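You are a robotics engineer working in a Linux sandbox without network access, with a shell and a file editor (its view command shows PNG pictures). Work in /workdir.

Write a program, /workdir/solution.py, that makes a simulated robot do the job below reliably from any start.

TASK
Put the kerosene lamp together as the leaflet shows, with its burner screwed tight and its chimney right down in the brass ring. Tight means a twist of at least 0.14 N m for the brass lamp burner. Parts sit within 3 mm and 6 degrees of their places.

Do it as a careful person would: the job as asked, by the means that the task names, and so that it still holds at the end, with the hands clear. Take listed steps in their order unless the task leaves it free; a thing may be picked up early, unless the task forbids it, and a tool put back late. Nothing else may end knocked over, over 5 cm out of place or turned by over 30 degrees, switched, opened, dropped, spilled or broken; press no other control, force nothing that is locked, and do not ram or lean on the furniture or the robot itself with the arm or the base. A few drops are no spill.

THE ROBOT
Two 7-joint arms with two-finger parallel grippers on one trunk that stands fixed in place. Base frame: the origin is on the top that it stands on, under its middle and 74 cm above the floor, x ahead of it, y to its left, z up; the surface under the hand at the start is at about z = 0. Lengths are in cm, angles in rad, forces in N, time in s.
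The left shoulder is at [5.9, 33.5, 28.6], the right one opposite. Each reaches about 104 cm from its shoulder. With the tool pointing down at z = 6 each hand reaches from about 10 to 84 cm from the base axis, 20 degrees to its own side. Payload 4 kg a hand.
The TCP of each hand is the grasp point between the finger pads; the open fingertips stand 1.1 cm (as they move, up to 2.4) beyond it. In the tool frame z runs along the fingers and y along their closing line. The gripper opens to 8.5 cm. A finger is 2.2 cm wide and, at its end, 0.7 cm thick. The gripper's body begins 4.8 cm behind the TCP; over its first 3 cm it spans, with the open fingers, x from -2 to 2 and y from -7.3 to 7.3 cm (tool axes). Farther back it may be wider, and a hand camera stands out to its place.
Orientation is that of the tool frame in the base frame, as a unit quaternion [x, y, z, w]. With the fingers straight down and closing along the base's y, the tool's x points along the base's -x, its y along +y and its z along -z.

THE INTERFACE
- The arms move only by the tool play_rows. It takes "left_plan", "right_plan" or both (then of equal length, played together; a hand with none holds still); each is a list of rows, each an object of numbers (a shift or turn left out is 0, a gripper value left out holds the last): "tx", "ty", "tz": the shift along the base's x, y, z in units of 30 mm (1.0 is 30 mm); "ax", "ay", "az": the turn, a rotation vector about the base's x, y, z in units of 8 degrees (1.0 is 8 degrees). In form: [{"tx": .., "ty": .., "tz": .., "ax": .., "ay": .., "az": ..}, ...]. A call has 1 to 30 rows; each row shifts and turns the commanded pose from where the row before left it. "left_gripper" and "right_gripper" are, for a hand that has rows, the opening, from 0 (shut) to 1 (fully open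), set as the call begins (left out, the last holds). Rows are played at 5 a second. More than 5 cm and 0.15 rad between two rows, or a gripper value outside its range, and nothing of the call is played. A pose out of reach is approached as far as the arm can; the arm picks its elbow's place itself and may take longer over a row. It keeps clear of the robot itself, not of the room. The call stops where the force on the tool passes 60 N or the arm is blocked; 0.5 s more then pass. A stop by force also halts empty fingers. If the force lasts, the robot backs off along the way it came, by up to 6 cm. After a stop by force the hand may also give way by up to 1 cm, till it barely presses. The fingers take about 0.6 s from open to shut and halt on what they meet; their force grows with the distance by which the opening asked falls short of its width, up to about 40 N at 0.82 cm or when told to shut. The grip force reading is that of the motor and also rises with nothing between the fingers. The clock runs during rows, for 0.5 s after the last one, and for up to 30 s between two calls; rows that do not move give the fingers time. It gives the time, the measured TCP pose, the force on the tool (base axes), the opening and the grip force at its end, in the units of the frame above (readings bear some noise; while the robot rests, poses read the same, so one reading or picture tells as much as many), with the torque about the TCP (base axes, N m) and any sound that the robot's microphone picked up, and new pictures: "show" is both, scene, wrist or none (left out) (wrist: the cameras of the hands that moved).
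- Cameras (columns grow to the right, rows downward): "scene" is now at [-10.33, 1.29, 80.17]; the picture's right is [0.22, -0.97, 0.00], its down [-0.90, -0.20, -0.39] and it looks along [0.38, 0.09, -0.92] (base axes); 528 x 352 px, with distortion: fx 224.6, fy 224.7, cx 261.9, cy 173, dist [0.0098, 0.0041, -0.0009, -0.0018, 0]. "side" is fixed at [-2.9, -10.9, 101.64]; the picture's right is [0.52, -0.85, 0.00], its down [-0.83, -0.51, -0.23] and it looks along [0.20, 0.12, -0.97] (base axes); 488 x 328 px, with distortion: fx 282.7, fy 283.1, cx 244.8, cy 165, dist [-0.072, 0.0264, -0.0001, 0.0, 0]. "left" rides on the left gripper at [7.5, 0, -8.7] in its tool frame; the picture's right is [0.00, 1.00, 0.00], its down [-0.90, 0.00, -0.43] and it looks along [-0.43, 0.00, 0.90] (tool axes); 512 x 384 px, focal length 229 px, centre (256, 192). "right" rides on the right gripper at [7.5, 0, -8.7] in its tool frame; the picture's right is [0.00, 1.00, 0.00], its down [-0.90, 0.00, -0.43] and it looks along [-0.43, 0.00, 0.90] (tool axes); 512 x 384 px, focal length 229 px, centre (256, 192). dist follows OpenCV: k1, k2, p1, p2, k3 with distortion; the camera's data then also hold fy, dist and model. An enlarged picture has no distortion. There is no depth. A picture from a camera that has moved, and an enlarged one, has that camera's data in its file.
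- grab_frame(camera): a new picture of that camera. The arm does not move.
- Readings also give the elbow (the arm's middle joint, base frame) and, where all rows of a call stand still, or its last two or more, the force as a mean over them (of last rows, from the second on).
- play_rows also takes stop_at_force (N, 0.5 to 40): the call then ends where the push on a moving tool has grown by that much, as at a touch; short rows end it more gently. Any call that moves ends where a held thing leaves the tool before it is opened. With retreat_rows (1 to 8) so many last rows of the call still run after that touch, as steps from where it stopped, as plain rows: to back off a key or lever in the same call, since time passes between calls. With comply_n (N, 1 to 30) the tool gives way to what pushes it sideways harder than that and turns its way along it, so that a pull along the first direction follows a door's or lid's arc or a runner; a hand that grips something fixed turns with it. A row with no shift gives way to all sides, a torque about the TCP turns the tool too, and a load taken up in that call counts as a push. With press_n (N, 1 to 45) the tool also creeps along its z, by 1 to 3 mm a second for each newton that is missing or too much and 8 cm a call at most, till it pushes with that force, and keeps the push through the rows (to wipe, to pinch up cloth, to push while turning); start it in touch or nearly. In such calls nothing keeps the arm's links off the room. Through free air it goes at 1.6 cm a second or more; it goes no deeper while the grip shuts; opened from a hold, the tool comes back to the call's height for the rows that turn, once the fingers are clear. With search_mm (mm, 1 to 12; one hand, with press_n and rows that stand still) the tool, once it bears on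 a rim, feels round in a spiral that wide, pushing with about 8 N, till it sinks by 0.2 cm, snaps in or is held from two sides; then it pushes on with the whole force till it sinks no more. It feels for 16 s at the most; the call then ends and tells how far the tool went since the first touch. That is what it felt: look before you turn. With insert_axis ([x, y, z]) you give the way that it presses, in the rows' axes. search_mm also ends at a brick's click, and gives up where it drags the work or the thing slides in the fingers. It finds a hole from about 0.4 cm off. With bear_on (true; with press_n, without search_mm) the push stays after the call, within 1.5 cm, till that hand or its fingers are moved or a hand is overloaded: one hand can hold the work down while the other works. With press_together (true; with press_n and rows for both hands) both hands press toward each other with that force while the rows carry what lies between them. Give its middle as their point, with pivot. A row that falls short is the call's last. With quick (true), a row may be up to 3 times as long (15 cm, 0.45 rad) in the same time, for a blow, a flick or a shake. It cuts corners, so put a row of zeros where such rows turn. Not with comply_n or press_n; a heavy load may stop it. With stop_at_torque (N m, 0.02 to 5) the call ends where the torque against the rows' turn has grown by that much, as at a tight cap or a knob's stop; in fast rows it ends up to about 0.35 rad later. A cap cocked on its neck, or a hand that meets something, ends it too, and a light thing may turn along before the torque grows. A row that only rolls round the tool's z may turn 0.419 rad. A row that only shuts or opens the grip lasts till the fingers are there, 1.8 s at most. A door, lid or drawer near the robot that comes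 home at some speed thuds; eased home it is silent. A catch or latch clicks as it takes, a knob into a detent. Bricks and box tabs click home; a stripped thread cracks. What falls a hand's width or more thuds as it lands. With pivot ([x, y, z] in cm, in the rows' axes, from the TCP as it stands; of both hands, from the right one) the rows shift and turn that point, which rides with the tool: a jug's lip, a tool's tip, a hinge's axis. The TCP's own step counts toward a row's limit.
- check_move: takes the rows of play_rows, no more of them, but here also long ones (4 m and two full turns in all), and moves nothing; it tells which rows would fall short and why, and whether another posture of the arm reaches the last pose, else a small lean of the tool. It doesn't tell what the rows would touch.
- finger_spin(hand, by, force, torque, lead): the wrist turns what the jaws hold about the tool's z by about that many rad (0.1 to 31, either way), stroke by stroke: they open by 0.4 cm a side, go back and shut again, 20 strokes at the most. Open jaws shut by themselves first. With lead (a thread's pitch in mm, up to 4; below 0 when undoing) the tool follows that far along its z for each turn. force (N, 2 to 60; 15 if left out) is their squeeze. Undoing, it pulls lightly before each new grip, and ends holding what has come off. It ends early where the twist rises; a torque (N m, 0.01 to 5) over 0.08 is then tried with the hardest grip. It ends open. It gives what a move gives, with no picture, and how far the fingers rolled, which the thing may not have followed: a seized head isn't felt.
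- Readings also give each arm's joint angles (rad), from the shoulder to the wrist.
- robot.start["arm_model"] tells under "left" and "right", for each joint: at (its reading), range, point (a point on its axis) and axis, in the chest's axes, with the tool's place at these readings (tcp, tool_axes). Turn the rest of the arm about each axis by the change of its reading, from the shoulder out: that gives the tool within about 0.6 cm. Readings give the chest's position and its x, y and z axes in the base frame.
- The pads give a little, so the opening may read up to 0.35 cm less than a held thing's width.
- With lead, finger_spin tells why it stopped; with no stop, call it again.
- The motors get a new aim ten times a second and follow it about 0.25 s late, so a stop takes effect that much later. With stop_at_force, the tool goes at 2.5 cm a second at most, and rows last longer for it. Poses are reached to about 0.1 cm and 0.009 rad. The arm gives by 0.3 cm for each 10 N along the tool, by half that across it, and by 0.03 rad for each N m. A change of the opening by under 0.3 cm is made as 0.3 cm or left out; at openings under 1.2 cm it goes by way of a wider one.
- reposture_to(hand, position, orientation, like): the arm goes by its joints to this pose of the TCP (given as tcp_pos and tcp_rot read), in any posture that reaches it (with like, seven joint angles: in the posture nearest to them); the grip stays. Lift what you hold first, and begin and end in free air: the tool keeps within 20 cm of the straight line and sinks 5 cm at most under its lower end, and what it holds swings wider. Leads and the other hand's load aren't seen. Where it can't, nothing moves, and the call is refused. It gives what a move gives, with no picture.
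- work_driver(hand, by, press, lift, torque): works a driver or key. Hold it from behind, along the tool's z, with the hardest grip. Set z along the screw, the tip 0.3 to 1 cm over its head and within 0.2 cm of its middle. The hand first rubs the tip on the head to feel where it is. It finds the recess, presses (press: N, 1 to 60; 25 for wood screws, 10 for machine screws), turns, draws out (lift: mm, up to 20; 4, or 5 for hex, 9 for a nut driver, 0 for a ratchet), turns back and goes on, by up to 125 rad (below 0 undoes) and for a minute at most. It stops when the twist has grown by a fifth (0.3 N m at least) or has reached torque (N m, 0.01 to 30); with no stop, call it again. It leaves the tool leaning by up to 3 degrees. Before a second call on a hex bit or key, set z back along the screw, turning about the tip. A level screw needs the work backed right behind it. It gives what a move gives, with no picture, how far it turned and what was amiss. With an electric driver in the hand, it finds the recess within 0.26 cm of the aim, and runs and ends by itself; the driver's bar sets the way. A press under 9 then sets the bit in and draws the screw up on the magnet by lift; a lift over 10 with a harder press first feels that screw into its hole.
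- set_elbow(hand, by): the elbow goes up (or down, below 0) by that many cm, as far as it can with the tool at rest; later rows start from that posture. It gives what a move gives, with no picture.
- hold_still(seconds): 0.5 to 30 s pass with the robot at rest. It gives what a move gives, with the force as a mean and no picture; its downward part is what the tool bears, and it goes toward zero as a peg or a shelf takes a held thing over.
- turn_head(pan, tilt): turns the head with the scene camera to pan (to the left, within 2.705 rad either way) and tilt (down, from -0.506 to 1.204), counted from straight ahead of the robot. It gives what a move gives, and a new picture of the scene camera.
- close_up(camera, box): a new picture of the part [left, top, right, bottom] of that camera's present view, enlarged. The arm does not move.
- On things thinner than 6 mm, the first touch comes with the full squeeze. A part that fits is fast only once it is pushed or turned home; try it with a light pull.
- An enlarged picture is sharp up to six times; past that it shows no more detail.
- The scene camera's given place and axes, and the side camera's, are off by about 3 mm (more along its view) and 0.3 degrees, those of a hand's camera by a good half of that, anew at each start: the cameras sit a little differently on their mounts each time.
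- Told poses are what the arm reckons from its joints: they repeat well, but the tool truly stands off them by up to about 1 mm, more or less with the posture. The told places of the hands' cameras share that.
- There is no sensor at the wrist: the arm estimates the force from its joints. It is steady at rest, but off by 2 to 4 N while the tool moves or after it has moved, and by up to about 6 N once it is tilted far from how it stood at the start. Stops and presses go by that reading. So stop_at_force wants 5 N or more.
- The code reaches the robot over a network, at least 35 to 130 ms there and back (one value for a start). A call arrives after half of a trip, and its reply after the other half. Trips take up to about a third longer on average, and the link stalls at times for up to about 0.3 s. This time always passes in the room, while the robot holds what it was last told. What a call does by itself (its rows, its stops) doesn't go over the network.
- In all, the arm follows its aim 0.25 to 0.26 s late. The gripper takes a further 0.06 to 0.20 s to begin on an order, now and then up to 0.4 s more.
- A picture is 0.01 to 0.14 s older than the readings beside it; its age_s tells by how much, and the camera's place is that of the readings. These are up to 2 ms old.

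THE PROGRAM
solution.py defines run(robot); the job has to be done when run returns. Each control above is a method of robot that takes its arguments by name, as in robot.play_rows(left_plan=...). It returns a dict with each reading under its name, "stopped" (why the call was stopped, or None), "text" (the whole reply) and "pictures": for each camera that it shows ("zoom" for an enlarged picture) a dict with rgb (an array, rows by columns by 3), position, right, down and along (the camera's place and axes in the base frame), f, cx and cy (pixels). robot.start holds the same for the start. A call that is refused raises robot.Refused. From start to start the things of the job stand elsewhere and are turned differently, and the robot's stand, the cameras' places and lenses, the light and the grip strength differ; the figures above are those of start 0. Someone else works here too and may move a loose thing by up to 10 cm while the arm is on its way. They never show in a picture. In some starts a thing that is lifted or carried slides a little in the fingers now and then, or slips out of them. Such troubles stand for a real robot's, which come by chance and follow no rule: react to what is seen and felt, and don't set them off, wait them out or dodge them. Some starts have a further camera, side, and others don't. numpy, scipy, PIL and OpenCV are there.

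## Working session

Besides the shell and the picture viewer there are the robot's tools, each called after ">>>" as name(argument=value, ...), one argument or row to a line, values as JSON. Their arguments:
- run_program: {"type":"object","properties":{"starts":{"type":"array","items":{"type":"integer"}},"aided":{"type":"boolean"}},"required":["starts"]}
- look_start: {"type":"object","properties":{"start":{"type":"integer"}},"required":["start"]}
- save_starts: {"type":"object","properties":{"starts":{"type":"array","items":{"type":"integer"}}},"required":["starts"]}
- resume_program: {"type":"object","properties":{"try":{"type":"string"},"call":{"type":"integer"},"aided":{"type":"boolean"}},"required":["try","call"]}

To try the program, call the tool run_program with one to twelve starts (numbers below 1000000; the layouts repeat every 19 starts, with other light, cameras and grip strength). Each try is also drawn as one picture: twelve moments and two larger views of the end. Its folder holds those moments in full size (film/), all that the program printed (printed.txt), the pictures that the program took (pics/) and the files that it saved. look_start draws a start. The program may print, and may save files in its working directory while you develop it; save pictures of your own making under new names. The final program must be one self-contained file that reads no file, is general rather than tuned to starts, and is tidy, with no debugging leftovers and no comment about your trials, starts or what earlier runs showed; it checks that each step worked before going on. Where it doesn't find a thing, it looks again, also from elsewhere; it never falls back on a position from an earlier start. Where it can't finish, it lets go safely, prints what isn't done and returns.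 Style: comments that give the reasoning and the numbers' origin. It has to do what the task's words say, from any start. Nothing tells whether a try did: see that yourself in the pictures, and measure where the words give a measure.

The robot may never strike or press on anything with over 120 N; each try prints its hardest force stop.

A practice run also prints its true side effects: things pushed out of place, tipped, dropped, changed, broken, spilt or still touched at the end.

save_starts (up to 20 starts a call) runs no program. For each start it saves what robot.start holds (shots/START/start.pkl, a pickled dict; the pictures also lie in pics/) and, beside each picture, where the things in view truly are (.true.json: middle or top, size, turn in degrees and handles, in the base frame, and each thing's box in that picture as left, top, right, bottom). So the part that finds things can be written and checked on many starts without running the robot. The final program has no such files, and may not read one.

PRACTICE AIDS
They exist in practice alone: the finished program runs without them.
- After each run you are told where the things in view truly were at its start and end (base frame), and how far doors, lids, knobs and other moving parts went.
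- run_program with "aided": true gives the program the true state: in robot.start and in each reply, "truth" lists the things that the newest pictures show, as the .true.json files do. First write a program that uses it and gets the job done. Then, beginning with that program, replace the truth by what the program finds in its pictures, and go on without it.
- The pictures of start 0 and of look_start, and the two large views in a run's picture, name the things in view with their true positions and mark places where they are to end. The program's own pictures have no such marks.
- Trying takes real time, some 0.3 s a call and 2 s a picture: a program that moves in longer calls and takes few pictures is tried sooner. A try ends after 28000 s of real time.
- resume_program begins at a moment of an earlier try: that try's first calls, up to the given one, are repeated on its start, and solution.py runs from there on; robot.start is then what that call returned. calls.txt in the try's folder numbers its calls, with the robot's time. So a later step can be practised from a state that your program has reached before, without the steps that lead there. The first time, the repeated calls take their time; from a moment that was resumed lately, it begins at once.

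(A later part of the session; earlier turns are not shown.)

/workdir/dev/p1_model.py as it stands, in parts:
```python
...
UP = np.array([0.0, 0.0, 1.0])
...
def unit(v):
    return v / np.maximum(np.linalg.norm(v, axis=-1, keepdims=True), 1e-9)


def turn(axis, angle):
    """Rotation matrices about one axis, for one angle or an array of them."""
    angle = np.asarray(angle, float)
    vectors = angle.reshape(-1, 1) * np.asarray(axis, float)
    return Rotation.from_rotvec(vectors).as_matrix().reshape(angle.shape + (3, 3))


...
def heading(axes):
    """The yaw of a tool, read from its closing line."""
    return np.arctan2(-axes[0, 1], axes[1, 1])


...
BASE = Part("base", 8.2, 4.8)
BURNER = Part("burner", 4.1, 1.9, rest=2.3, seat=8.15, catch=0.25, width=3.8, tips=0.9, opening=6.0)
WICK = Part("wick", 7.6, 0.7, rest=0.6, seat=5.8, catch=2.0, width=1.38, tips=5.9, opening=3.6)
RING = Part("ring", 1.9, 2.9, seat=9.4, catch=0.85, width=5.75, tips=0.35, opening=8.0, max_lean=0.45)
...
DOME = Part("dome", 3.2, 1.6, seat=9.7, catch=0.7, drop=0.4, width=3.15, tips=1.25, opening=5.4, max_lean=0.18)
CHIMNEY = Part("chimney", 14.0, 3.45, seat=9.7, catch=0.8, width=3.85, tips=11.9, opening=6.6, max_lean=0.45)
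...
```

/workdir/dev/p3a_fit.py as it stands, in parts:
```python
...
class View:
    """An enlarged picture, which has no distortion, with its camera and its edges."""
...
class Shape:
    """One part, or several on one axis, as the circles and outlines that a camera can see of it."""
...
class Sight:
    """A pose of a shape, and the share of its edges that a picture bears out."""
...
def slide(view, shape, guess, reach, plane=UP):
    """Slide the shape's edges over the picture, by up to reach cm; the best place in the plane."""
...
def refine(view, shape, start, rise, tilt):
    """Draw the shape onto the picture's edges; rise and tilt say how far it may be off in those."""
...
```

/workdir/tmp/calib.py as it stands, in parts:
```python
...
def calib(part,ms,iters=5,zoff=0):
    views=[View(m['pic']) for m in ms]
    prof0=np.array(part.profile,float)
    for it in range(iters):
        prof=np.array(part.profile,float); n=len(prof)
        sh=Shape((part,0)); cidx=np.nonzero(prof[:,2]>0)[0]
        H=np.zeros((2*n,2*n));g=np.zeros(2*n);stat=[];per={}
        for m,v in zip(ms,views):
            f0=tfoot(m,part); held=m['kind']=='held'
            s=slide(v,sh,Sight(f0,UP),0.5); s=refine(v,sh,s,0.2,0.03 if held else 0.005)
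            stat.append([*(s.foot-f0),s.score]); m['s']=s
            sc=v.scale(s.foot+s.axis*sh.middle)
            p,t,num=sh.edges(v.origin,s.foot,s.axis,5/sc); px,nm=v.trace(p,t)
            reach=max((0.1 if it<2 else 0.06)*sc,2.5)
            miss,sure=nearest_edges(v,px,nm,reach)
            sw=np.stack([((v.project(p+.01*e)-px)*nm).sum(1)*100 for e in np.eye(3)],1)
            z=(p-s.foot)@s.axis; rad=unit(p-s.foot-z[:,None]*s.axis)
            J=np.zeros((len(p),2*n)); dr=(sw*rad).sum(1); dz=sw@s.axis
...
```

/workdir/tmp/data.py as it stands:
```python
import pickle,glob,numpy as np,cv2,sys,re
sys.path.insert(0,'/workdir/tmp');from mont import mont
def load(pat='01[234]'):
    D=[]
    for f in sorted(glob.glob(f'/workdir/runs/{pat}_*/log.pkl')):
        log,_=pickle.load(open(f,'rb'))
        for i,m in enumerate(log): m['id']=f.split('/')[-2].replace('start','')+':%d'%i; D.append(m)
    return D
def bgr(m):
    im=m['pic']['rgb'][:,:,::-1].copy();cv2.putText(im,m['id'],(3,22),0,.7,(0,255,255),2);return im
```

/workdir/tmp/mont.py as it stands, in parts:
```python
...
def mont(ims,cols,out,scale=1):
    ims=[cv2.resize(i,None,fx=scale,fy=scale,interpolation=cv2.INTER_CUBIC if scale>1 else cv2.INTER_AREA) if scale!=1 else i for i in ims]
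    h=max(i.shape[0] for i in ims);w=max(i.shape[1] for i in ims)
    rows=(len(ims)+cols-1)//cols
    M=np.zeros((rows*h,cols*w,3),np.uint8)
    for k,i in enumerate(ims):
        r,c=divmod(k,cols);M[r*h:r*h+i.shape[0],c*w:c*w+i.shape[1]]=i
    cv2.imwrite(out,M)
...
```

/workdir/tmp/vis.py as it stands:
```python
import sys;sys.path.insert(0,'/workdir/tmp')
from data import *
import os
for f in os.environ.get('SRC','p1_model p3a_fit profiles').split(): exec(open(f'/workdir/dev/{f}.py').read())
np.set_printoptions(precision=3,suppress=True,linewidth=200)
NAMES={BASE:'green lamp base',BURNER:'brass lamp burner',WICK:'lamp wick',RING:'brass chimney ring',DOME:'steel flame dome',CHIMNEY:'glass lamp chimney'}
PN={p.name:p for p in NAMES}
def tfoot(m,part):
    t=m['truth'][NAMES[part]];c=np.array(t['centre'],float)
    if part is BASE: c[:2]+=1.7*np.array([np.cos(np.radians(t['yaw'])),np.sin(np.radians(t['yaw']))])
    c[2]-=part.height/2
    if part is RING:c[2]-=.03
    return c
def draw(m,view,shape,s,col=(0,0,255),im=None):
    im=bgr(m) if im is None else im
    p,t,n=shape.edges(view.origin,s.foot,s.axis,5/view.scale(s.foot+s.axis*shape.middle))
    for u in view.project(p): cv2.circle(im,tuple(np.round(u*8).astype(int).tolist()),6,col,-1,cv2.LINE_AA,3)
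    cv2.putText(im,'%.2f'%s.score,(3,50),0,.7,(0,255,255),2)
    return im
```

View /workdir/tmp/b.png

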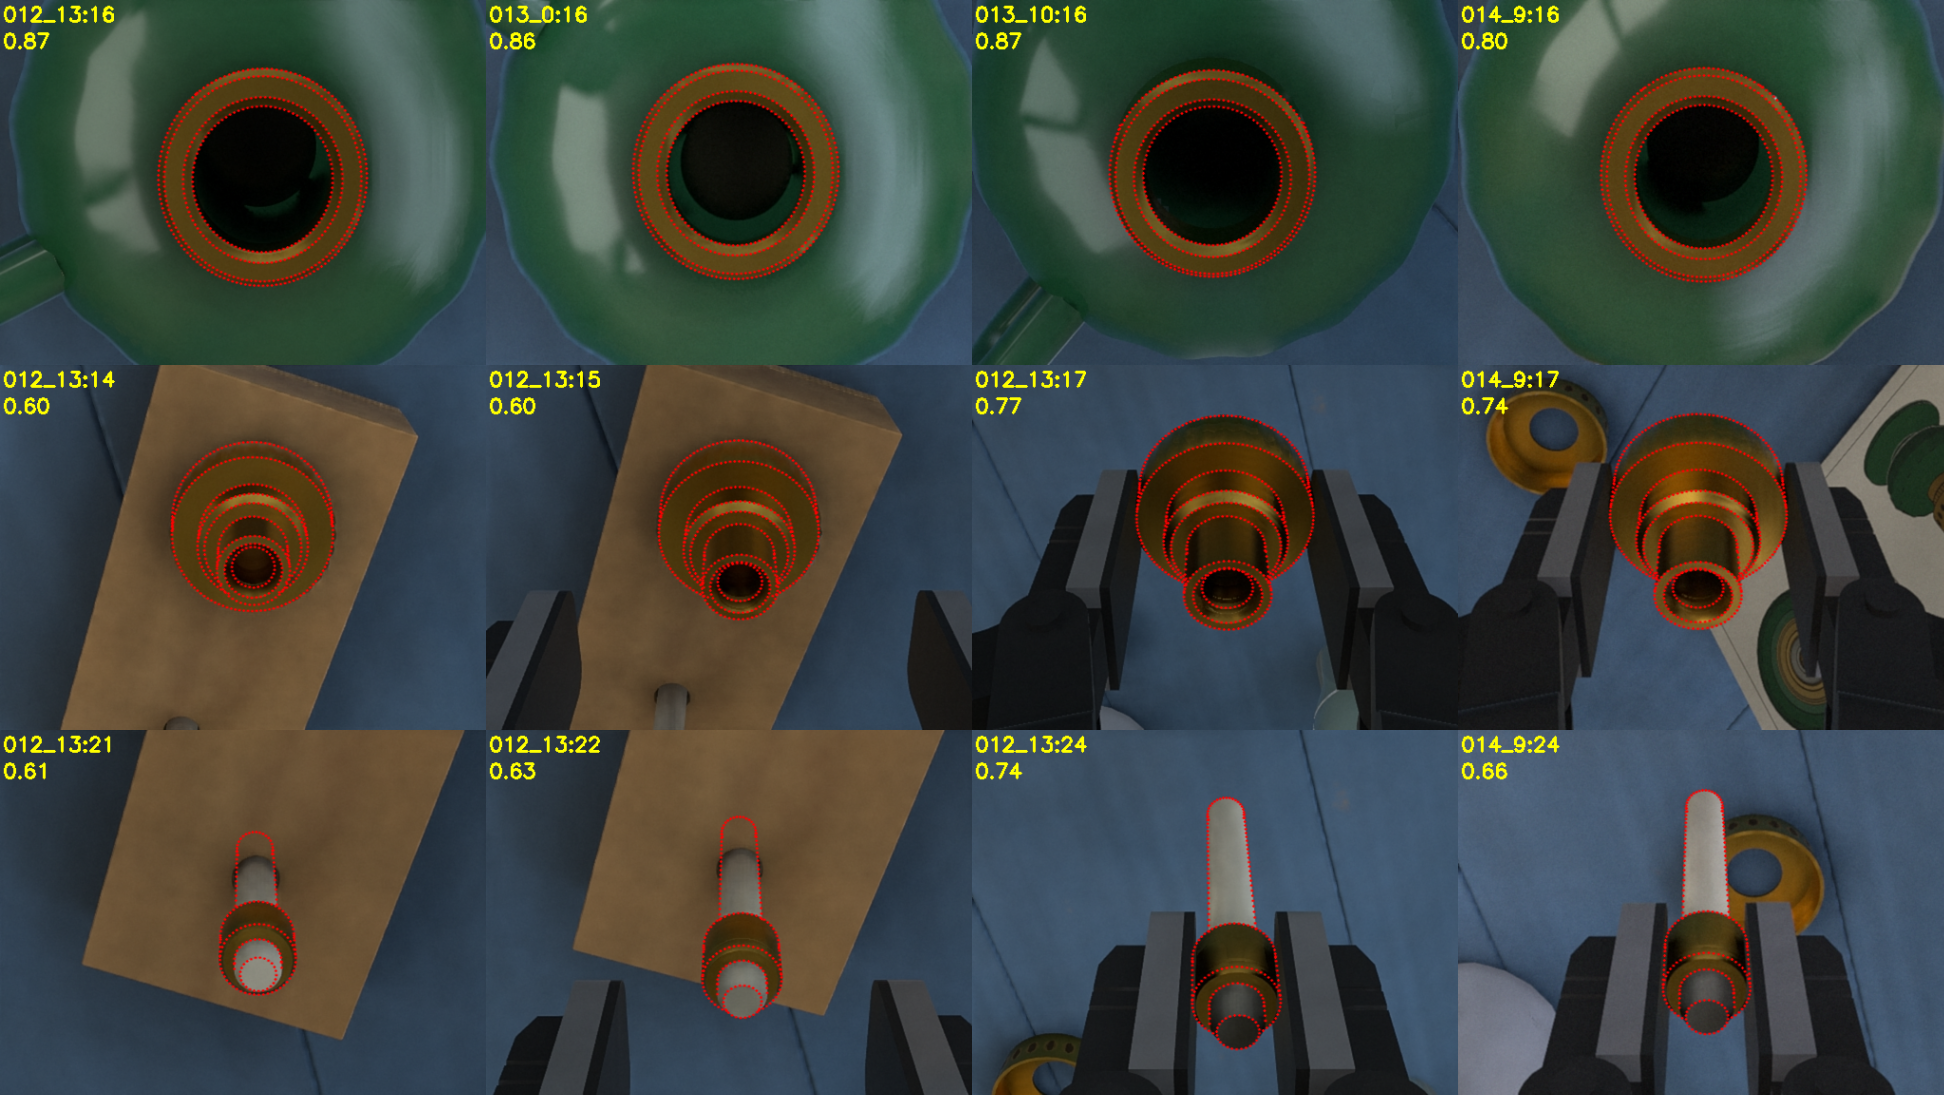

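View /workdir/tmp/a.png

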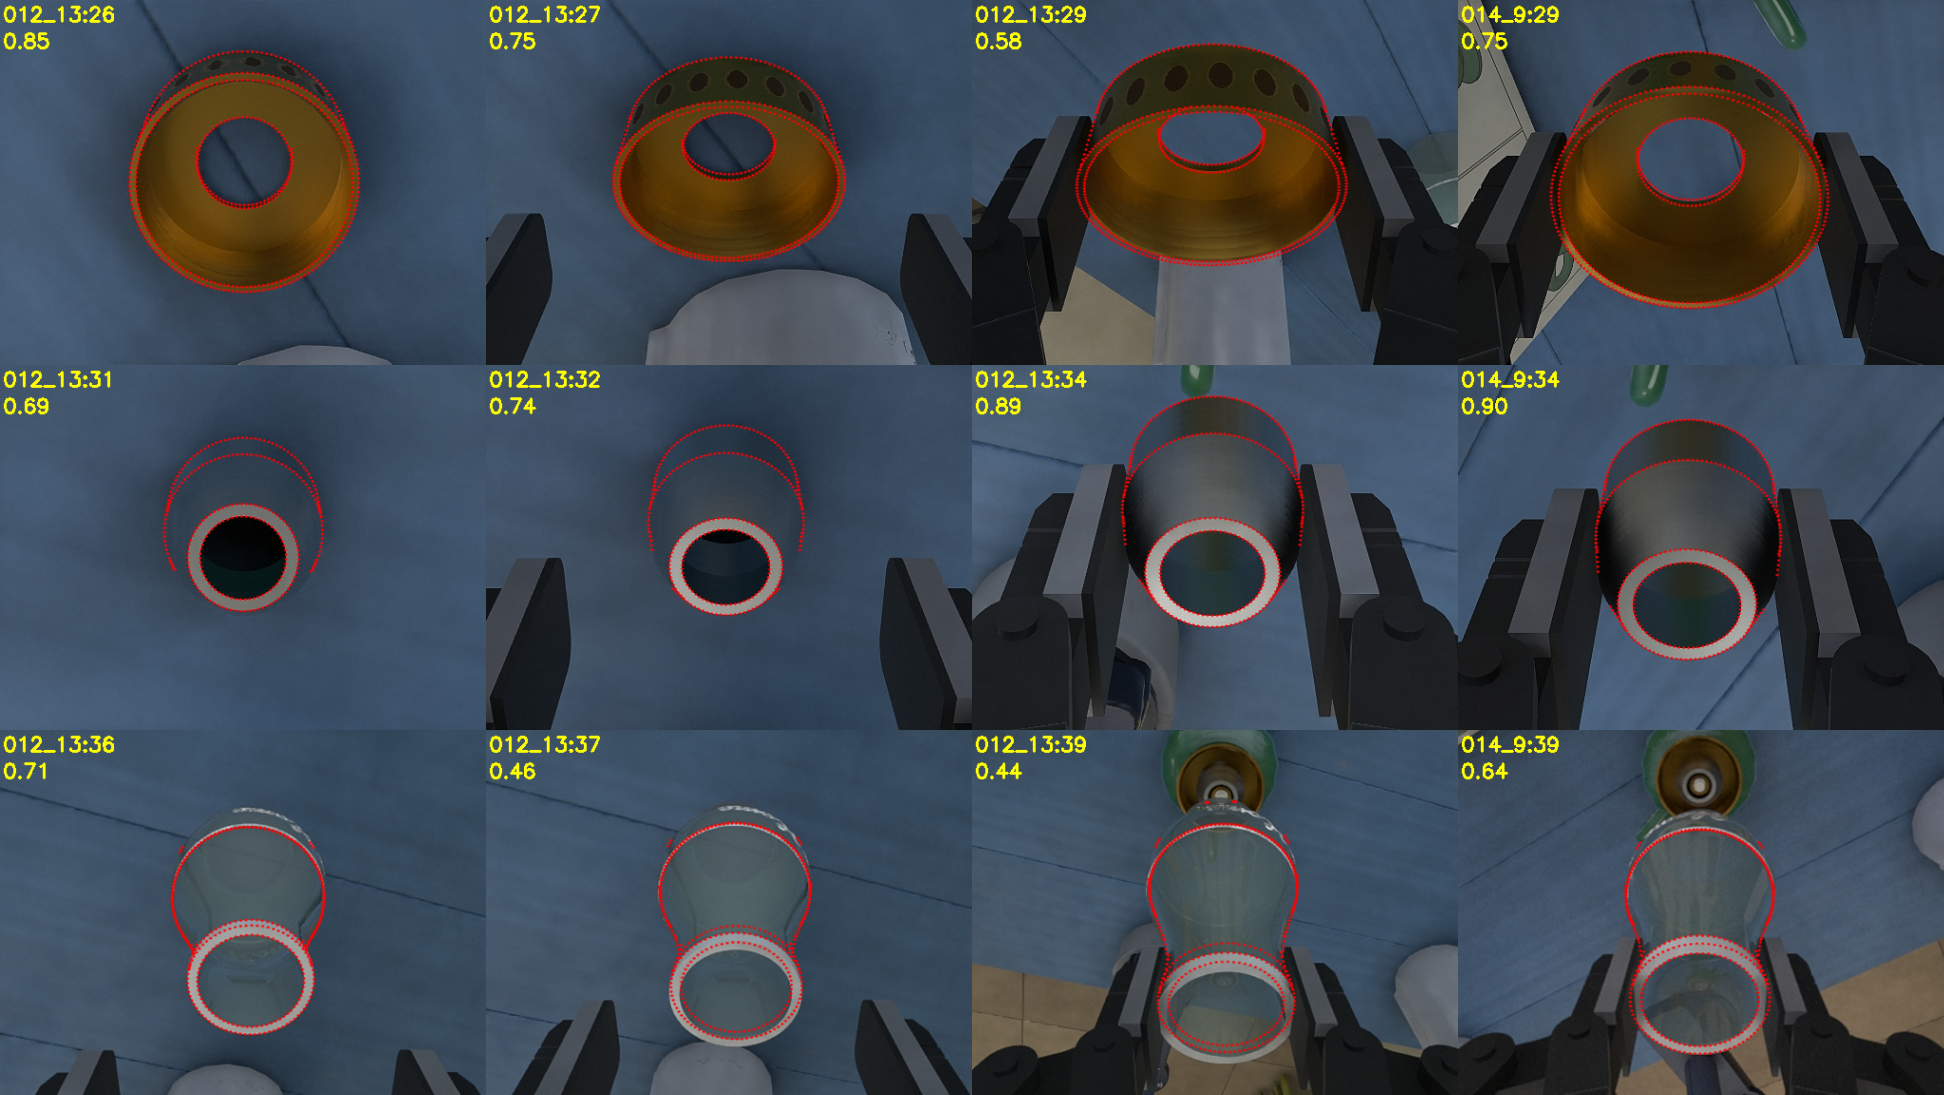

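```bash
cd /workdir; cat >> dev/p3a_fit.py <<'E'


def fit(view, shape, guess, reach, rise, tilt):
    """The best pose within reach cm of the guess, across the line of sight."""
    middle = guess.foot + guess.axis * shape.middle
    sight = unit(middle - view.origin)
    # A thin rim has two edges, and a shape of slightly the wrong size settles on the wrong one.
    # So start from several depths, each 0.07 cm larger across than the last.
    step = 0.07 * np.linalg.norm(middle - view.origin) / shape.circles[:, 0].max()
    count = int(1.5 * rise / step + 0.5)
    starts = [slide(view, shape, Sight(guess.foot + sight * step * i, guess.axis), reach) for i in range(-count, count + 1)]
    starts = sorted(starts, key=lambda start: -start.score)[:3]
    return max((refine(view, shape, start, rise, tilt) for start in starts), key=lambda found: found.score)
E
cat > dev/profiles.py <<'E'
BASE.profile=[(1.68, 7.0, 0), (1.7, 8.07, 1), (1.6, 8.2, 1), (1.3, 8.2, 1), (1.15, 8.04, 1), (1.12, 7.0, 0)]
BURNER.profile=[(0.45, 0.0, 0), (1.08, 0.0, 0), (1.08, 0.7, 0), (1.86, 0.75, 1), (1.8, 1.9, 1), (1.2, 1.9, 1), (1.2, 2.64, 1), (1.05, 2.8, 1), (0.75, 2.8, 1), (0.75, 4.1, 1), (0.59, 4.1, 1), (0.44, 3.9, 1)]
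WICK.profile=[(0.0, 0.0, 0), (0.4, 0.2, 1), (0.4, 5.8, 0), (0.68, 5.8, 1), (0.68, 7.0, 1), (0.4, 7.0, 1), (0.4, 7.5, 0), (0.31, 7.6, 1), (0.0, 7.6, 0)]
RING.profile=[(1.25, 0.0, 1), (2.75, 0.0, 1), (2.9, 1.9, 1), (2.73, 1.9, 1), (2.55, 1.5, 0), (2.55, 0.3, 0), (1.25, 0.3, 1)]
DOME.profile=[(1.25, 0.0, 0), (1.6, 0.0, 1), (1.6, 1.5, 1), (1.45, 2.4, 0), (1.05, 3.2, 1), (0.82, 3.2, 1), (1.2, 2.3, 0), (1.25, 1.5, 0)]
CHIMNEY.profile=[(2.5, 0.0, 0), (2.5, 1.7, 0), (2.93, 3.0, 0), (3.4, 4.7, 0), (3.46, 6.0, 0), (3.3, 7.1, 1), (3.22, 7.35, 1), (2.35, 10.0, 0), (1.9, 12.0, 0), (1.93, 13.6, 0), (2.0, 13.6, 1), (2.0, 14.0, 1), (1.68, 14.0, 1), (1.7, 13.6, 0), (1.5, 0.0, 0)]
E
cd tmp; sed -i 's/s=slide(v,sh,Sight(f0,UP),0.5); s=refine(v,sh,s,0.2,0.03 if held else 0.005)/s=fit(v,sh,Sight(f0,UP),0.5,0.25,0.03 if held else 0.005)/' calib.py; time python calib.py ring wick chimney
```

```text
ring mean [ 0.048  0.025 -0.     0.791] sd [0.183 0.117 0.191 0.108]
   [(1.29, 0.0, 1), (2.76, -0.0, 1), (2.89, 1.9, 1), (2.73, 1.9, 1), (2.55, 1.5, 0), (2.55, 0.3, 0), (1.24, 0.28, 1)]
  circ [(0, 0.57, 42), (1, 0.77, 55), (2, 0.89, 158), (3, 0.85, 149), (6, 0.91, 70)] sides [(1, 0.7, 16)]
wick mean [ 0.033 -0.014  0.002  0.653] sd [0.124 0.099 0.168 0.03 ]
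   [(0.0, 0.0, 0), (0.41, 0.24, 1), (0.4, 5.8, 0), (0.67, 5.78, 1), (0.67, 6.92, 1), (0.41, 7.0, 1), (0.4, 7.5, 0), (0.31, 7.6, 1), (0.0, 7.6, 0)]
  circ [(1, 0.34, 20), (3, 0.89, 28), (4, 0.51, 46), (5, 0.91, 20), (7, 0.72, 26)] sides [(1, 0.73, 41), (3, 0.72, 14), (5, 0.95, 7)]
chimney mean [-0.01  -0.022  0.008  0.769] sd [0.127 0.155 0.205 0.05 ]
   [(2.5, 0.0, 0), (2.52, 1.7, 0), (2.93, 3.0, 0), (3.42, 4.7, 0), (3.47, 6.0, 0), (3.34, 7.02, 1), (3.23, 7.13, 1), (2.33, 10.0, 0), (1.86, 12.0, 0), (1.97, 13.6, 0), (2.0, 13.58, 1), (2.01, 14.0, 1), (1.69, 14.0, 1), (1.7, 13.6, 0), (1.5, 0.0, 0)]
  circ [(5, 0.78, 85), (6, 0.8, 79), (10, 0.93, 36), (11, 0.78, 76), (12, 0.97, 65)] sides [(1, 0.69, 0), (2, 0.75, 0), (3, 0.47, 6), (4, 0.69, 5), (6, 0.6, 13), (7, 0.38, 6), (8, 0.59, 8), (10, 0.92, 4)]
real	0m34.171s
user	0m33.608s
sys	0m0.722s
```

View /workdir/tmp/a.png

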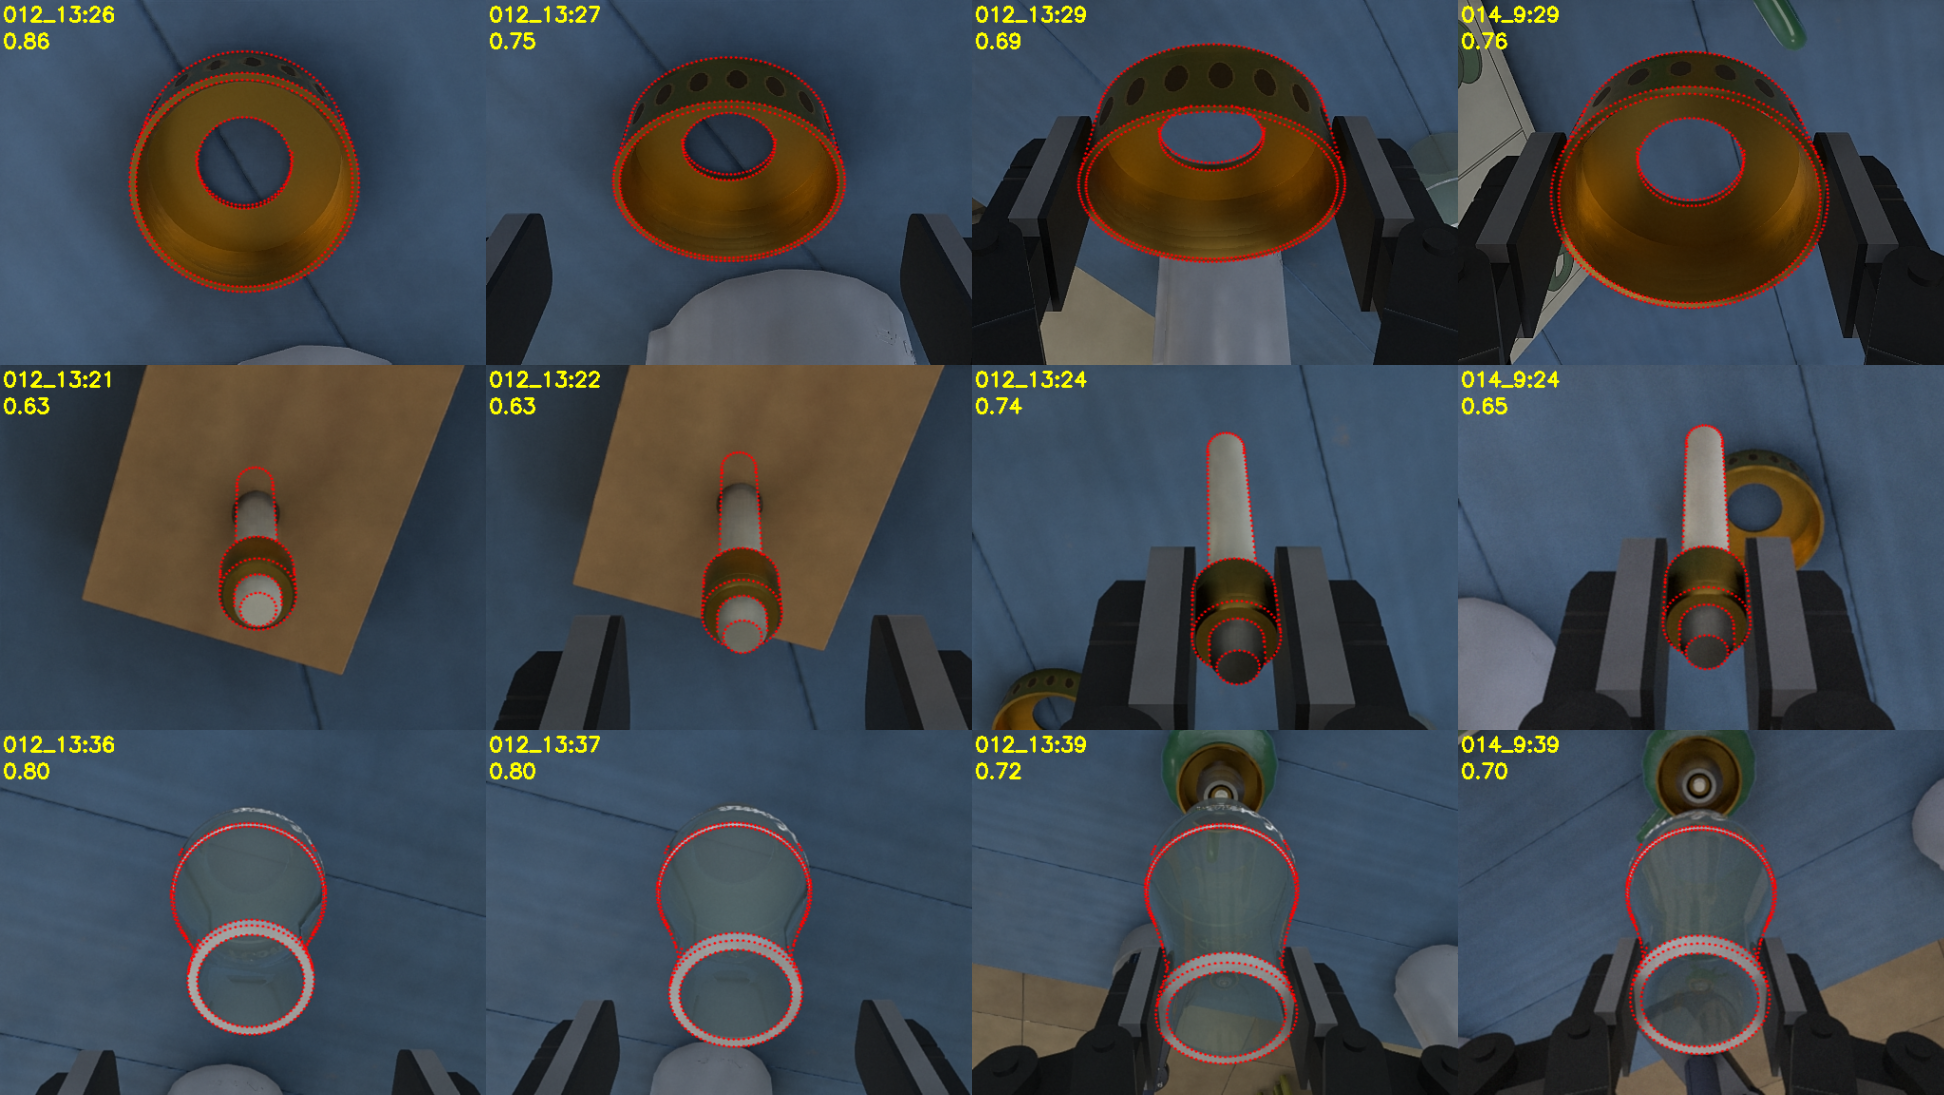

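```bash
cd /workdir; cat > dev/profiles.py <<'E'
BASE.profile=[(1.68, 7.0, 0), (1.7, 8.07, 1), (1.6, 8.2, 1), (1.3, 8.2, 1), (1.15, 8.04, 1), (1.12, 7.0, 0)]
BURNER.profile=[(0.45, 0.0, 0), (1.08, 0.0, 0), (1.08, 0.7, 0), (1.86, 0.75, 1), (1.8, 1.9, 1), (1.2, 1.9, 1), (1.2, 2.64, 1), (1.05, 2.8, 1), (0.75, 2.8, 1), (0.75, 4.1, 1), (0.59, 4.1, 1), (0.44, 3.9, 1)]
WICK.profile=[(0.0, 0.0, 0), (0.4, 0.24, 1), (0.4, 5.8, 0), (0.67, 5.8, 1), (0.67, 6.92, 1), (0.4, 7.0, 1), (0.4, 7.5, 0), (0.31, 7.6, 1), (0.0, 7.6, 0)]
RING.profile=[(1.28, 0.0, 1), (2.76, 0.0, 1), (2.89, 1.9, 1), (2.73, 1.9, 1), (2.55, 1.5, 0), (2.55, 0.3, 0), (1.24, 0.28, 1)]
DOME.profile=[(1.25, 0.0, 0), (1.6, 0.0, 1), (1.6, 1.5, 1), (1.45, 2.4, 0), (1.05, 3.2, 1), (0.82, 3.2, 1), (1.2, 2.3, 0), (1.25, 1.5, 0)]
CHIMNEY.profile=[(2.5, 0.0, 0), (2.5, 1.7, 0), (3.42, 4.7, 0), (3.47, 6.0, 0), (3.34, 7.02, 1), (3.23, 7.13, 1), (2.33, 10.0, 0), (1.9, 12.0, 0), (1.95, 13.58, 0), (2.0, 13.58, 1), (2.0, 14.0, 1), (1.69, 14.0, 1), (1.7, 13.6, 0), (1.5, 0.0, 0)]
E
cat > tmp/rel.py <<'E'
from vis import *
import time
D=load()
rng=np.random.default_rng(0)
def lampshape(m):
    if not m['fitted']: return Shape((BASE,0))
    zb=tfoot(m,BURNER)[2]
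    return Shape(*[(PN[n],zb if n=='burner' else PN[n].seat) for n in m['fitted']])
R={};bad=[]
for a,b in zip(D,D[1:]):
    if b['kind']!='held':continue
    part=PN[b['part']]
    va,vb=View(a['pic']),View(b['pic'])
    t=time.time()
    sa=lampshape(a);fa=tfoot(a,BASE);A=fit(va,sa,Sight(fa+[*rng.normal(0,.4,2),0],UP),1.3,.3,.005)
    sb=Shape((part,0));fb=tfoot(b,part);B=fit(vb,sb,Sight(fb+rng.normal(0,.2,3),UP),1.0,.5,.1)
    tilt=np.degrees(np.arccos(B.axis[2]));tt=b['truth'][NAMES[part]]['tilt']
    e=(B.foot+B.axis*part.height/2-fb-UP*part.height/2)-(A.foot-fa)
    ax=Rotation.from_quat(b['now'][b['cam']+'_tcp_rot']).as_matrix(); e=e@turn(UP,heading(ax)); 
    R.setdefault(part.name,[]).append([*e,*(B.axis@turn(UP,heading(ax)))[:2],tt,A.score,B.score,time.time()-t])
    if np.abs(e[:2]).max()>.2 or tilt>2+tt or min(A.score,B.score)<.5: bad+=[draw(a,va,sa,A),draw(b,vb,sb,B)];print(b['id'],e,tilt,tt)
for k,v in R.items():
    v=np.array(v);print(k,'mean',v.mean(0),'\n   sd',v.std(0),'\n  min',v.min(0),'\n  max',v.max(0))
if bad: mont(bad[:12],4,'/workdir/tmp/a.png',.95)
E
cd tmp; time python rel.py
```

```text
013_10:48 [-0.077  0.046  0.063] 0.47806787826451014 0
013_17:39 [-0.014  0.044  0.068] 0.6191300206243516 1
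013_3:39 [0.048 0.08  0.146] 0.23187665483798203 0
014_1:39 [-0.041  0.043 -0.155] 0.4728409594196301 1
014_12:39 [-0.015  0.008  0.14 ] 0.42354952060825024 0
014_6:39 [-0.032 -0.001  0.185] 0.3250548200349191 0
014_7:29 [ 0.097  0.048 -0.199] 2.487588530459961 0
014_8:39 [0.006 0.025 0.108] 0.49185972128693456 0
burner mean [ 0.018  0.002 -0.006 -0.003 -0.001  0.059  0.859  0.762  0.15 ] 
   sd [0.056 0.056 0.031 0.006 0.003 0.235 0.037 0.032 0.005] 
  min [-0.091 -0.139 -0.064 -0.019 -0.006  0.     0.787  0.681  0.143] 
  max [0.156 0.091 0.058 0.005 0.005 1.    0.925 0.815 0.159]
wick mean [-0.007 -0.007 -0.043  0.005 -0.001  0.529  0.717  0.674  0.134] 
   sd [0.058 0.05  0.054 0.005 0.011 0.499 0.055 0.027 0.004] 
  min [-0.09  -0.093 -0.128 -0.005 -0.02   0.     0.554  0.616  0.128] 
  max [0.12  0.098 0.133 0.017 0.02  1.    0.811 0.738 0.145]
ring mean [ 0.046 -0.002 -0.097 -0.003 -0.     0.056  0.617  0.733  0.183] 
   sd [0.05  0.051 0.078 0.011 0.005 0.229 0.029 0.095 0.007] 
  min [-0.027 -0.078 -0.294 -0.043 -0.007  0.     0.566  0.464  0.173] 
  max [0.122 0.094 0.018 0.011 0.01  1.    0.674 0.834 0.2  ]
dome mean [-0.012  0.001  0.051 -0.001  0.001  0.4    0.683  0.868  0.171] 
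   sd [0.048 0.037 0.072 0.003 0.012 0.712 0.029 0.028 0.008] 
  min [-0.065 -0.045 -0.168 -0.007 -0.035  0.     0.648  0.797  0.16 ] 
  max [0.112 0.071 0.112 0.005 0.022 2.    0.736 0.897 0.187]
chimney mean [-0.017  0.01   0.072 -0.001  0.002  0.2    0.53   0.733  0.205] 
   sd [0.037 0.042 0.084 0.003 0.006 0.4   0.064 0.021 0.006] 
  min [-0.077 -0.094 -0.155 -0.009 -0.009  0.     0.434  0.691  0.193] 
  max [0.051 0.08  0.185 0.002 0.01  1.    0.661 0.764 0.217]
real	0m16.392s
user	0m16.289s
sys	0m0.263s
```

```bash
cd /workdir/tmp; cat > v1.py <<'E'
from vis import *
D=load('014')
sel=[m for m in D if m['id'].startswith('014_9:')][:14]
print([(m['id'],m['kind'],m['pic']['rgb'].shape,m['pic']['f']) for m in sel])
mont([bgr(m) for m in sel],4,'/workdir/tmp/a.png',0.92)
sel=[m for m in D if m['kind']=='wide' and m['cam']=='scene' and m['id'].endswith(':1')]
mont([bgr(m) for m in sel],4,'/workdir/tmp/b.png',0.92)
E
python v1.py
```

```text
[('014_9:0', 'room', (354, 528, 3), 203.3), ('014_9:1', 'wide', (354, 528, 3), 203.3), ('014_9:2', 'tile', (354, 528, 3), 608.6), ('014_9:3', 'tile', (354, 528, 3), 607.3), ('014_9:4', 'tile', (354, 528, 3), 601.2), ('014_9:5', 'tile', (354, 528, 3), 601.2), ('014_9:6', 'tile', (354, 528, 3), 608.2), ('014_9:7', 'tile', (354, 528, 3), 606.5), ('014_9:8', 'wide', (384, 512, 3), 229.0), ('014_9:9', 'tile', (384, 512, 3), 458.1), ('014_9:10', 'tile', (384, 512, 3), 458.1), ('014_9:11', 'wide', (384, 512, 3), 229.0), ('014_9:12', 'tile', (384, 512, 3), 458.1), ('014_9:13', 'tile', (384, 512, 3), 458.1)]
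```

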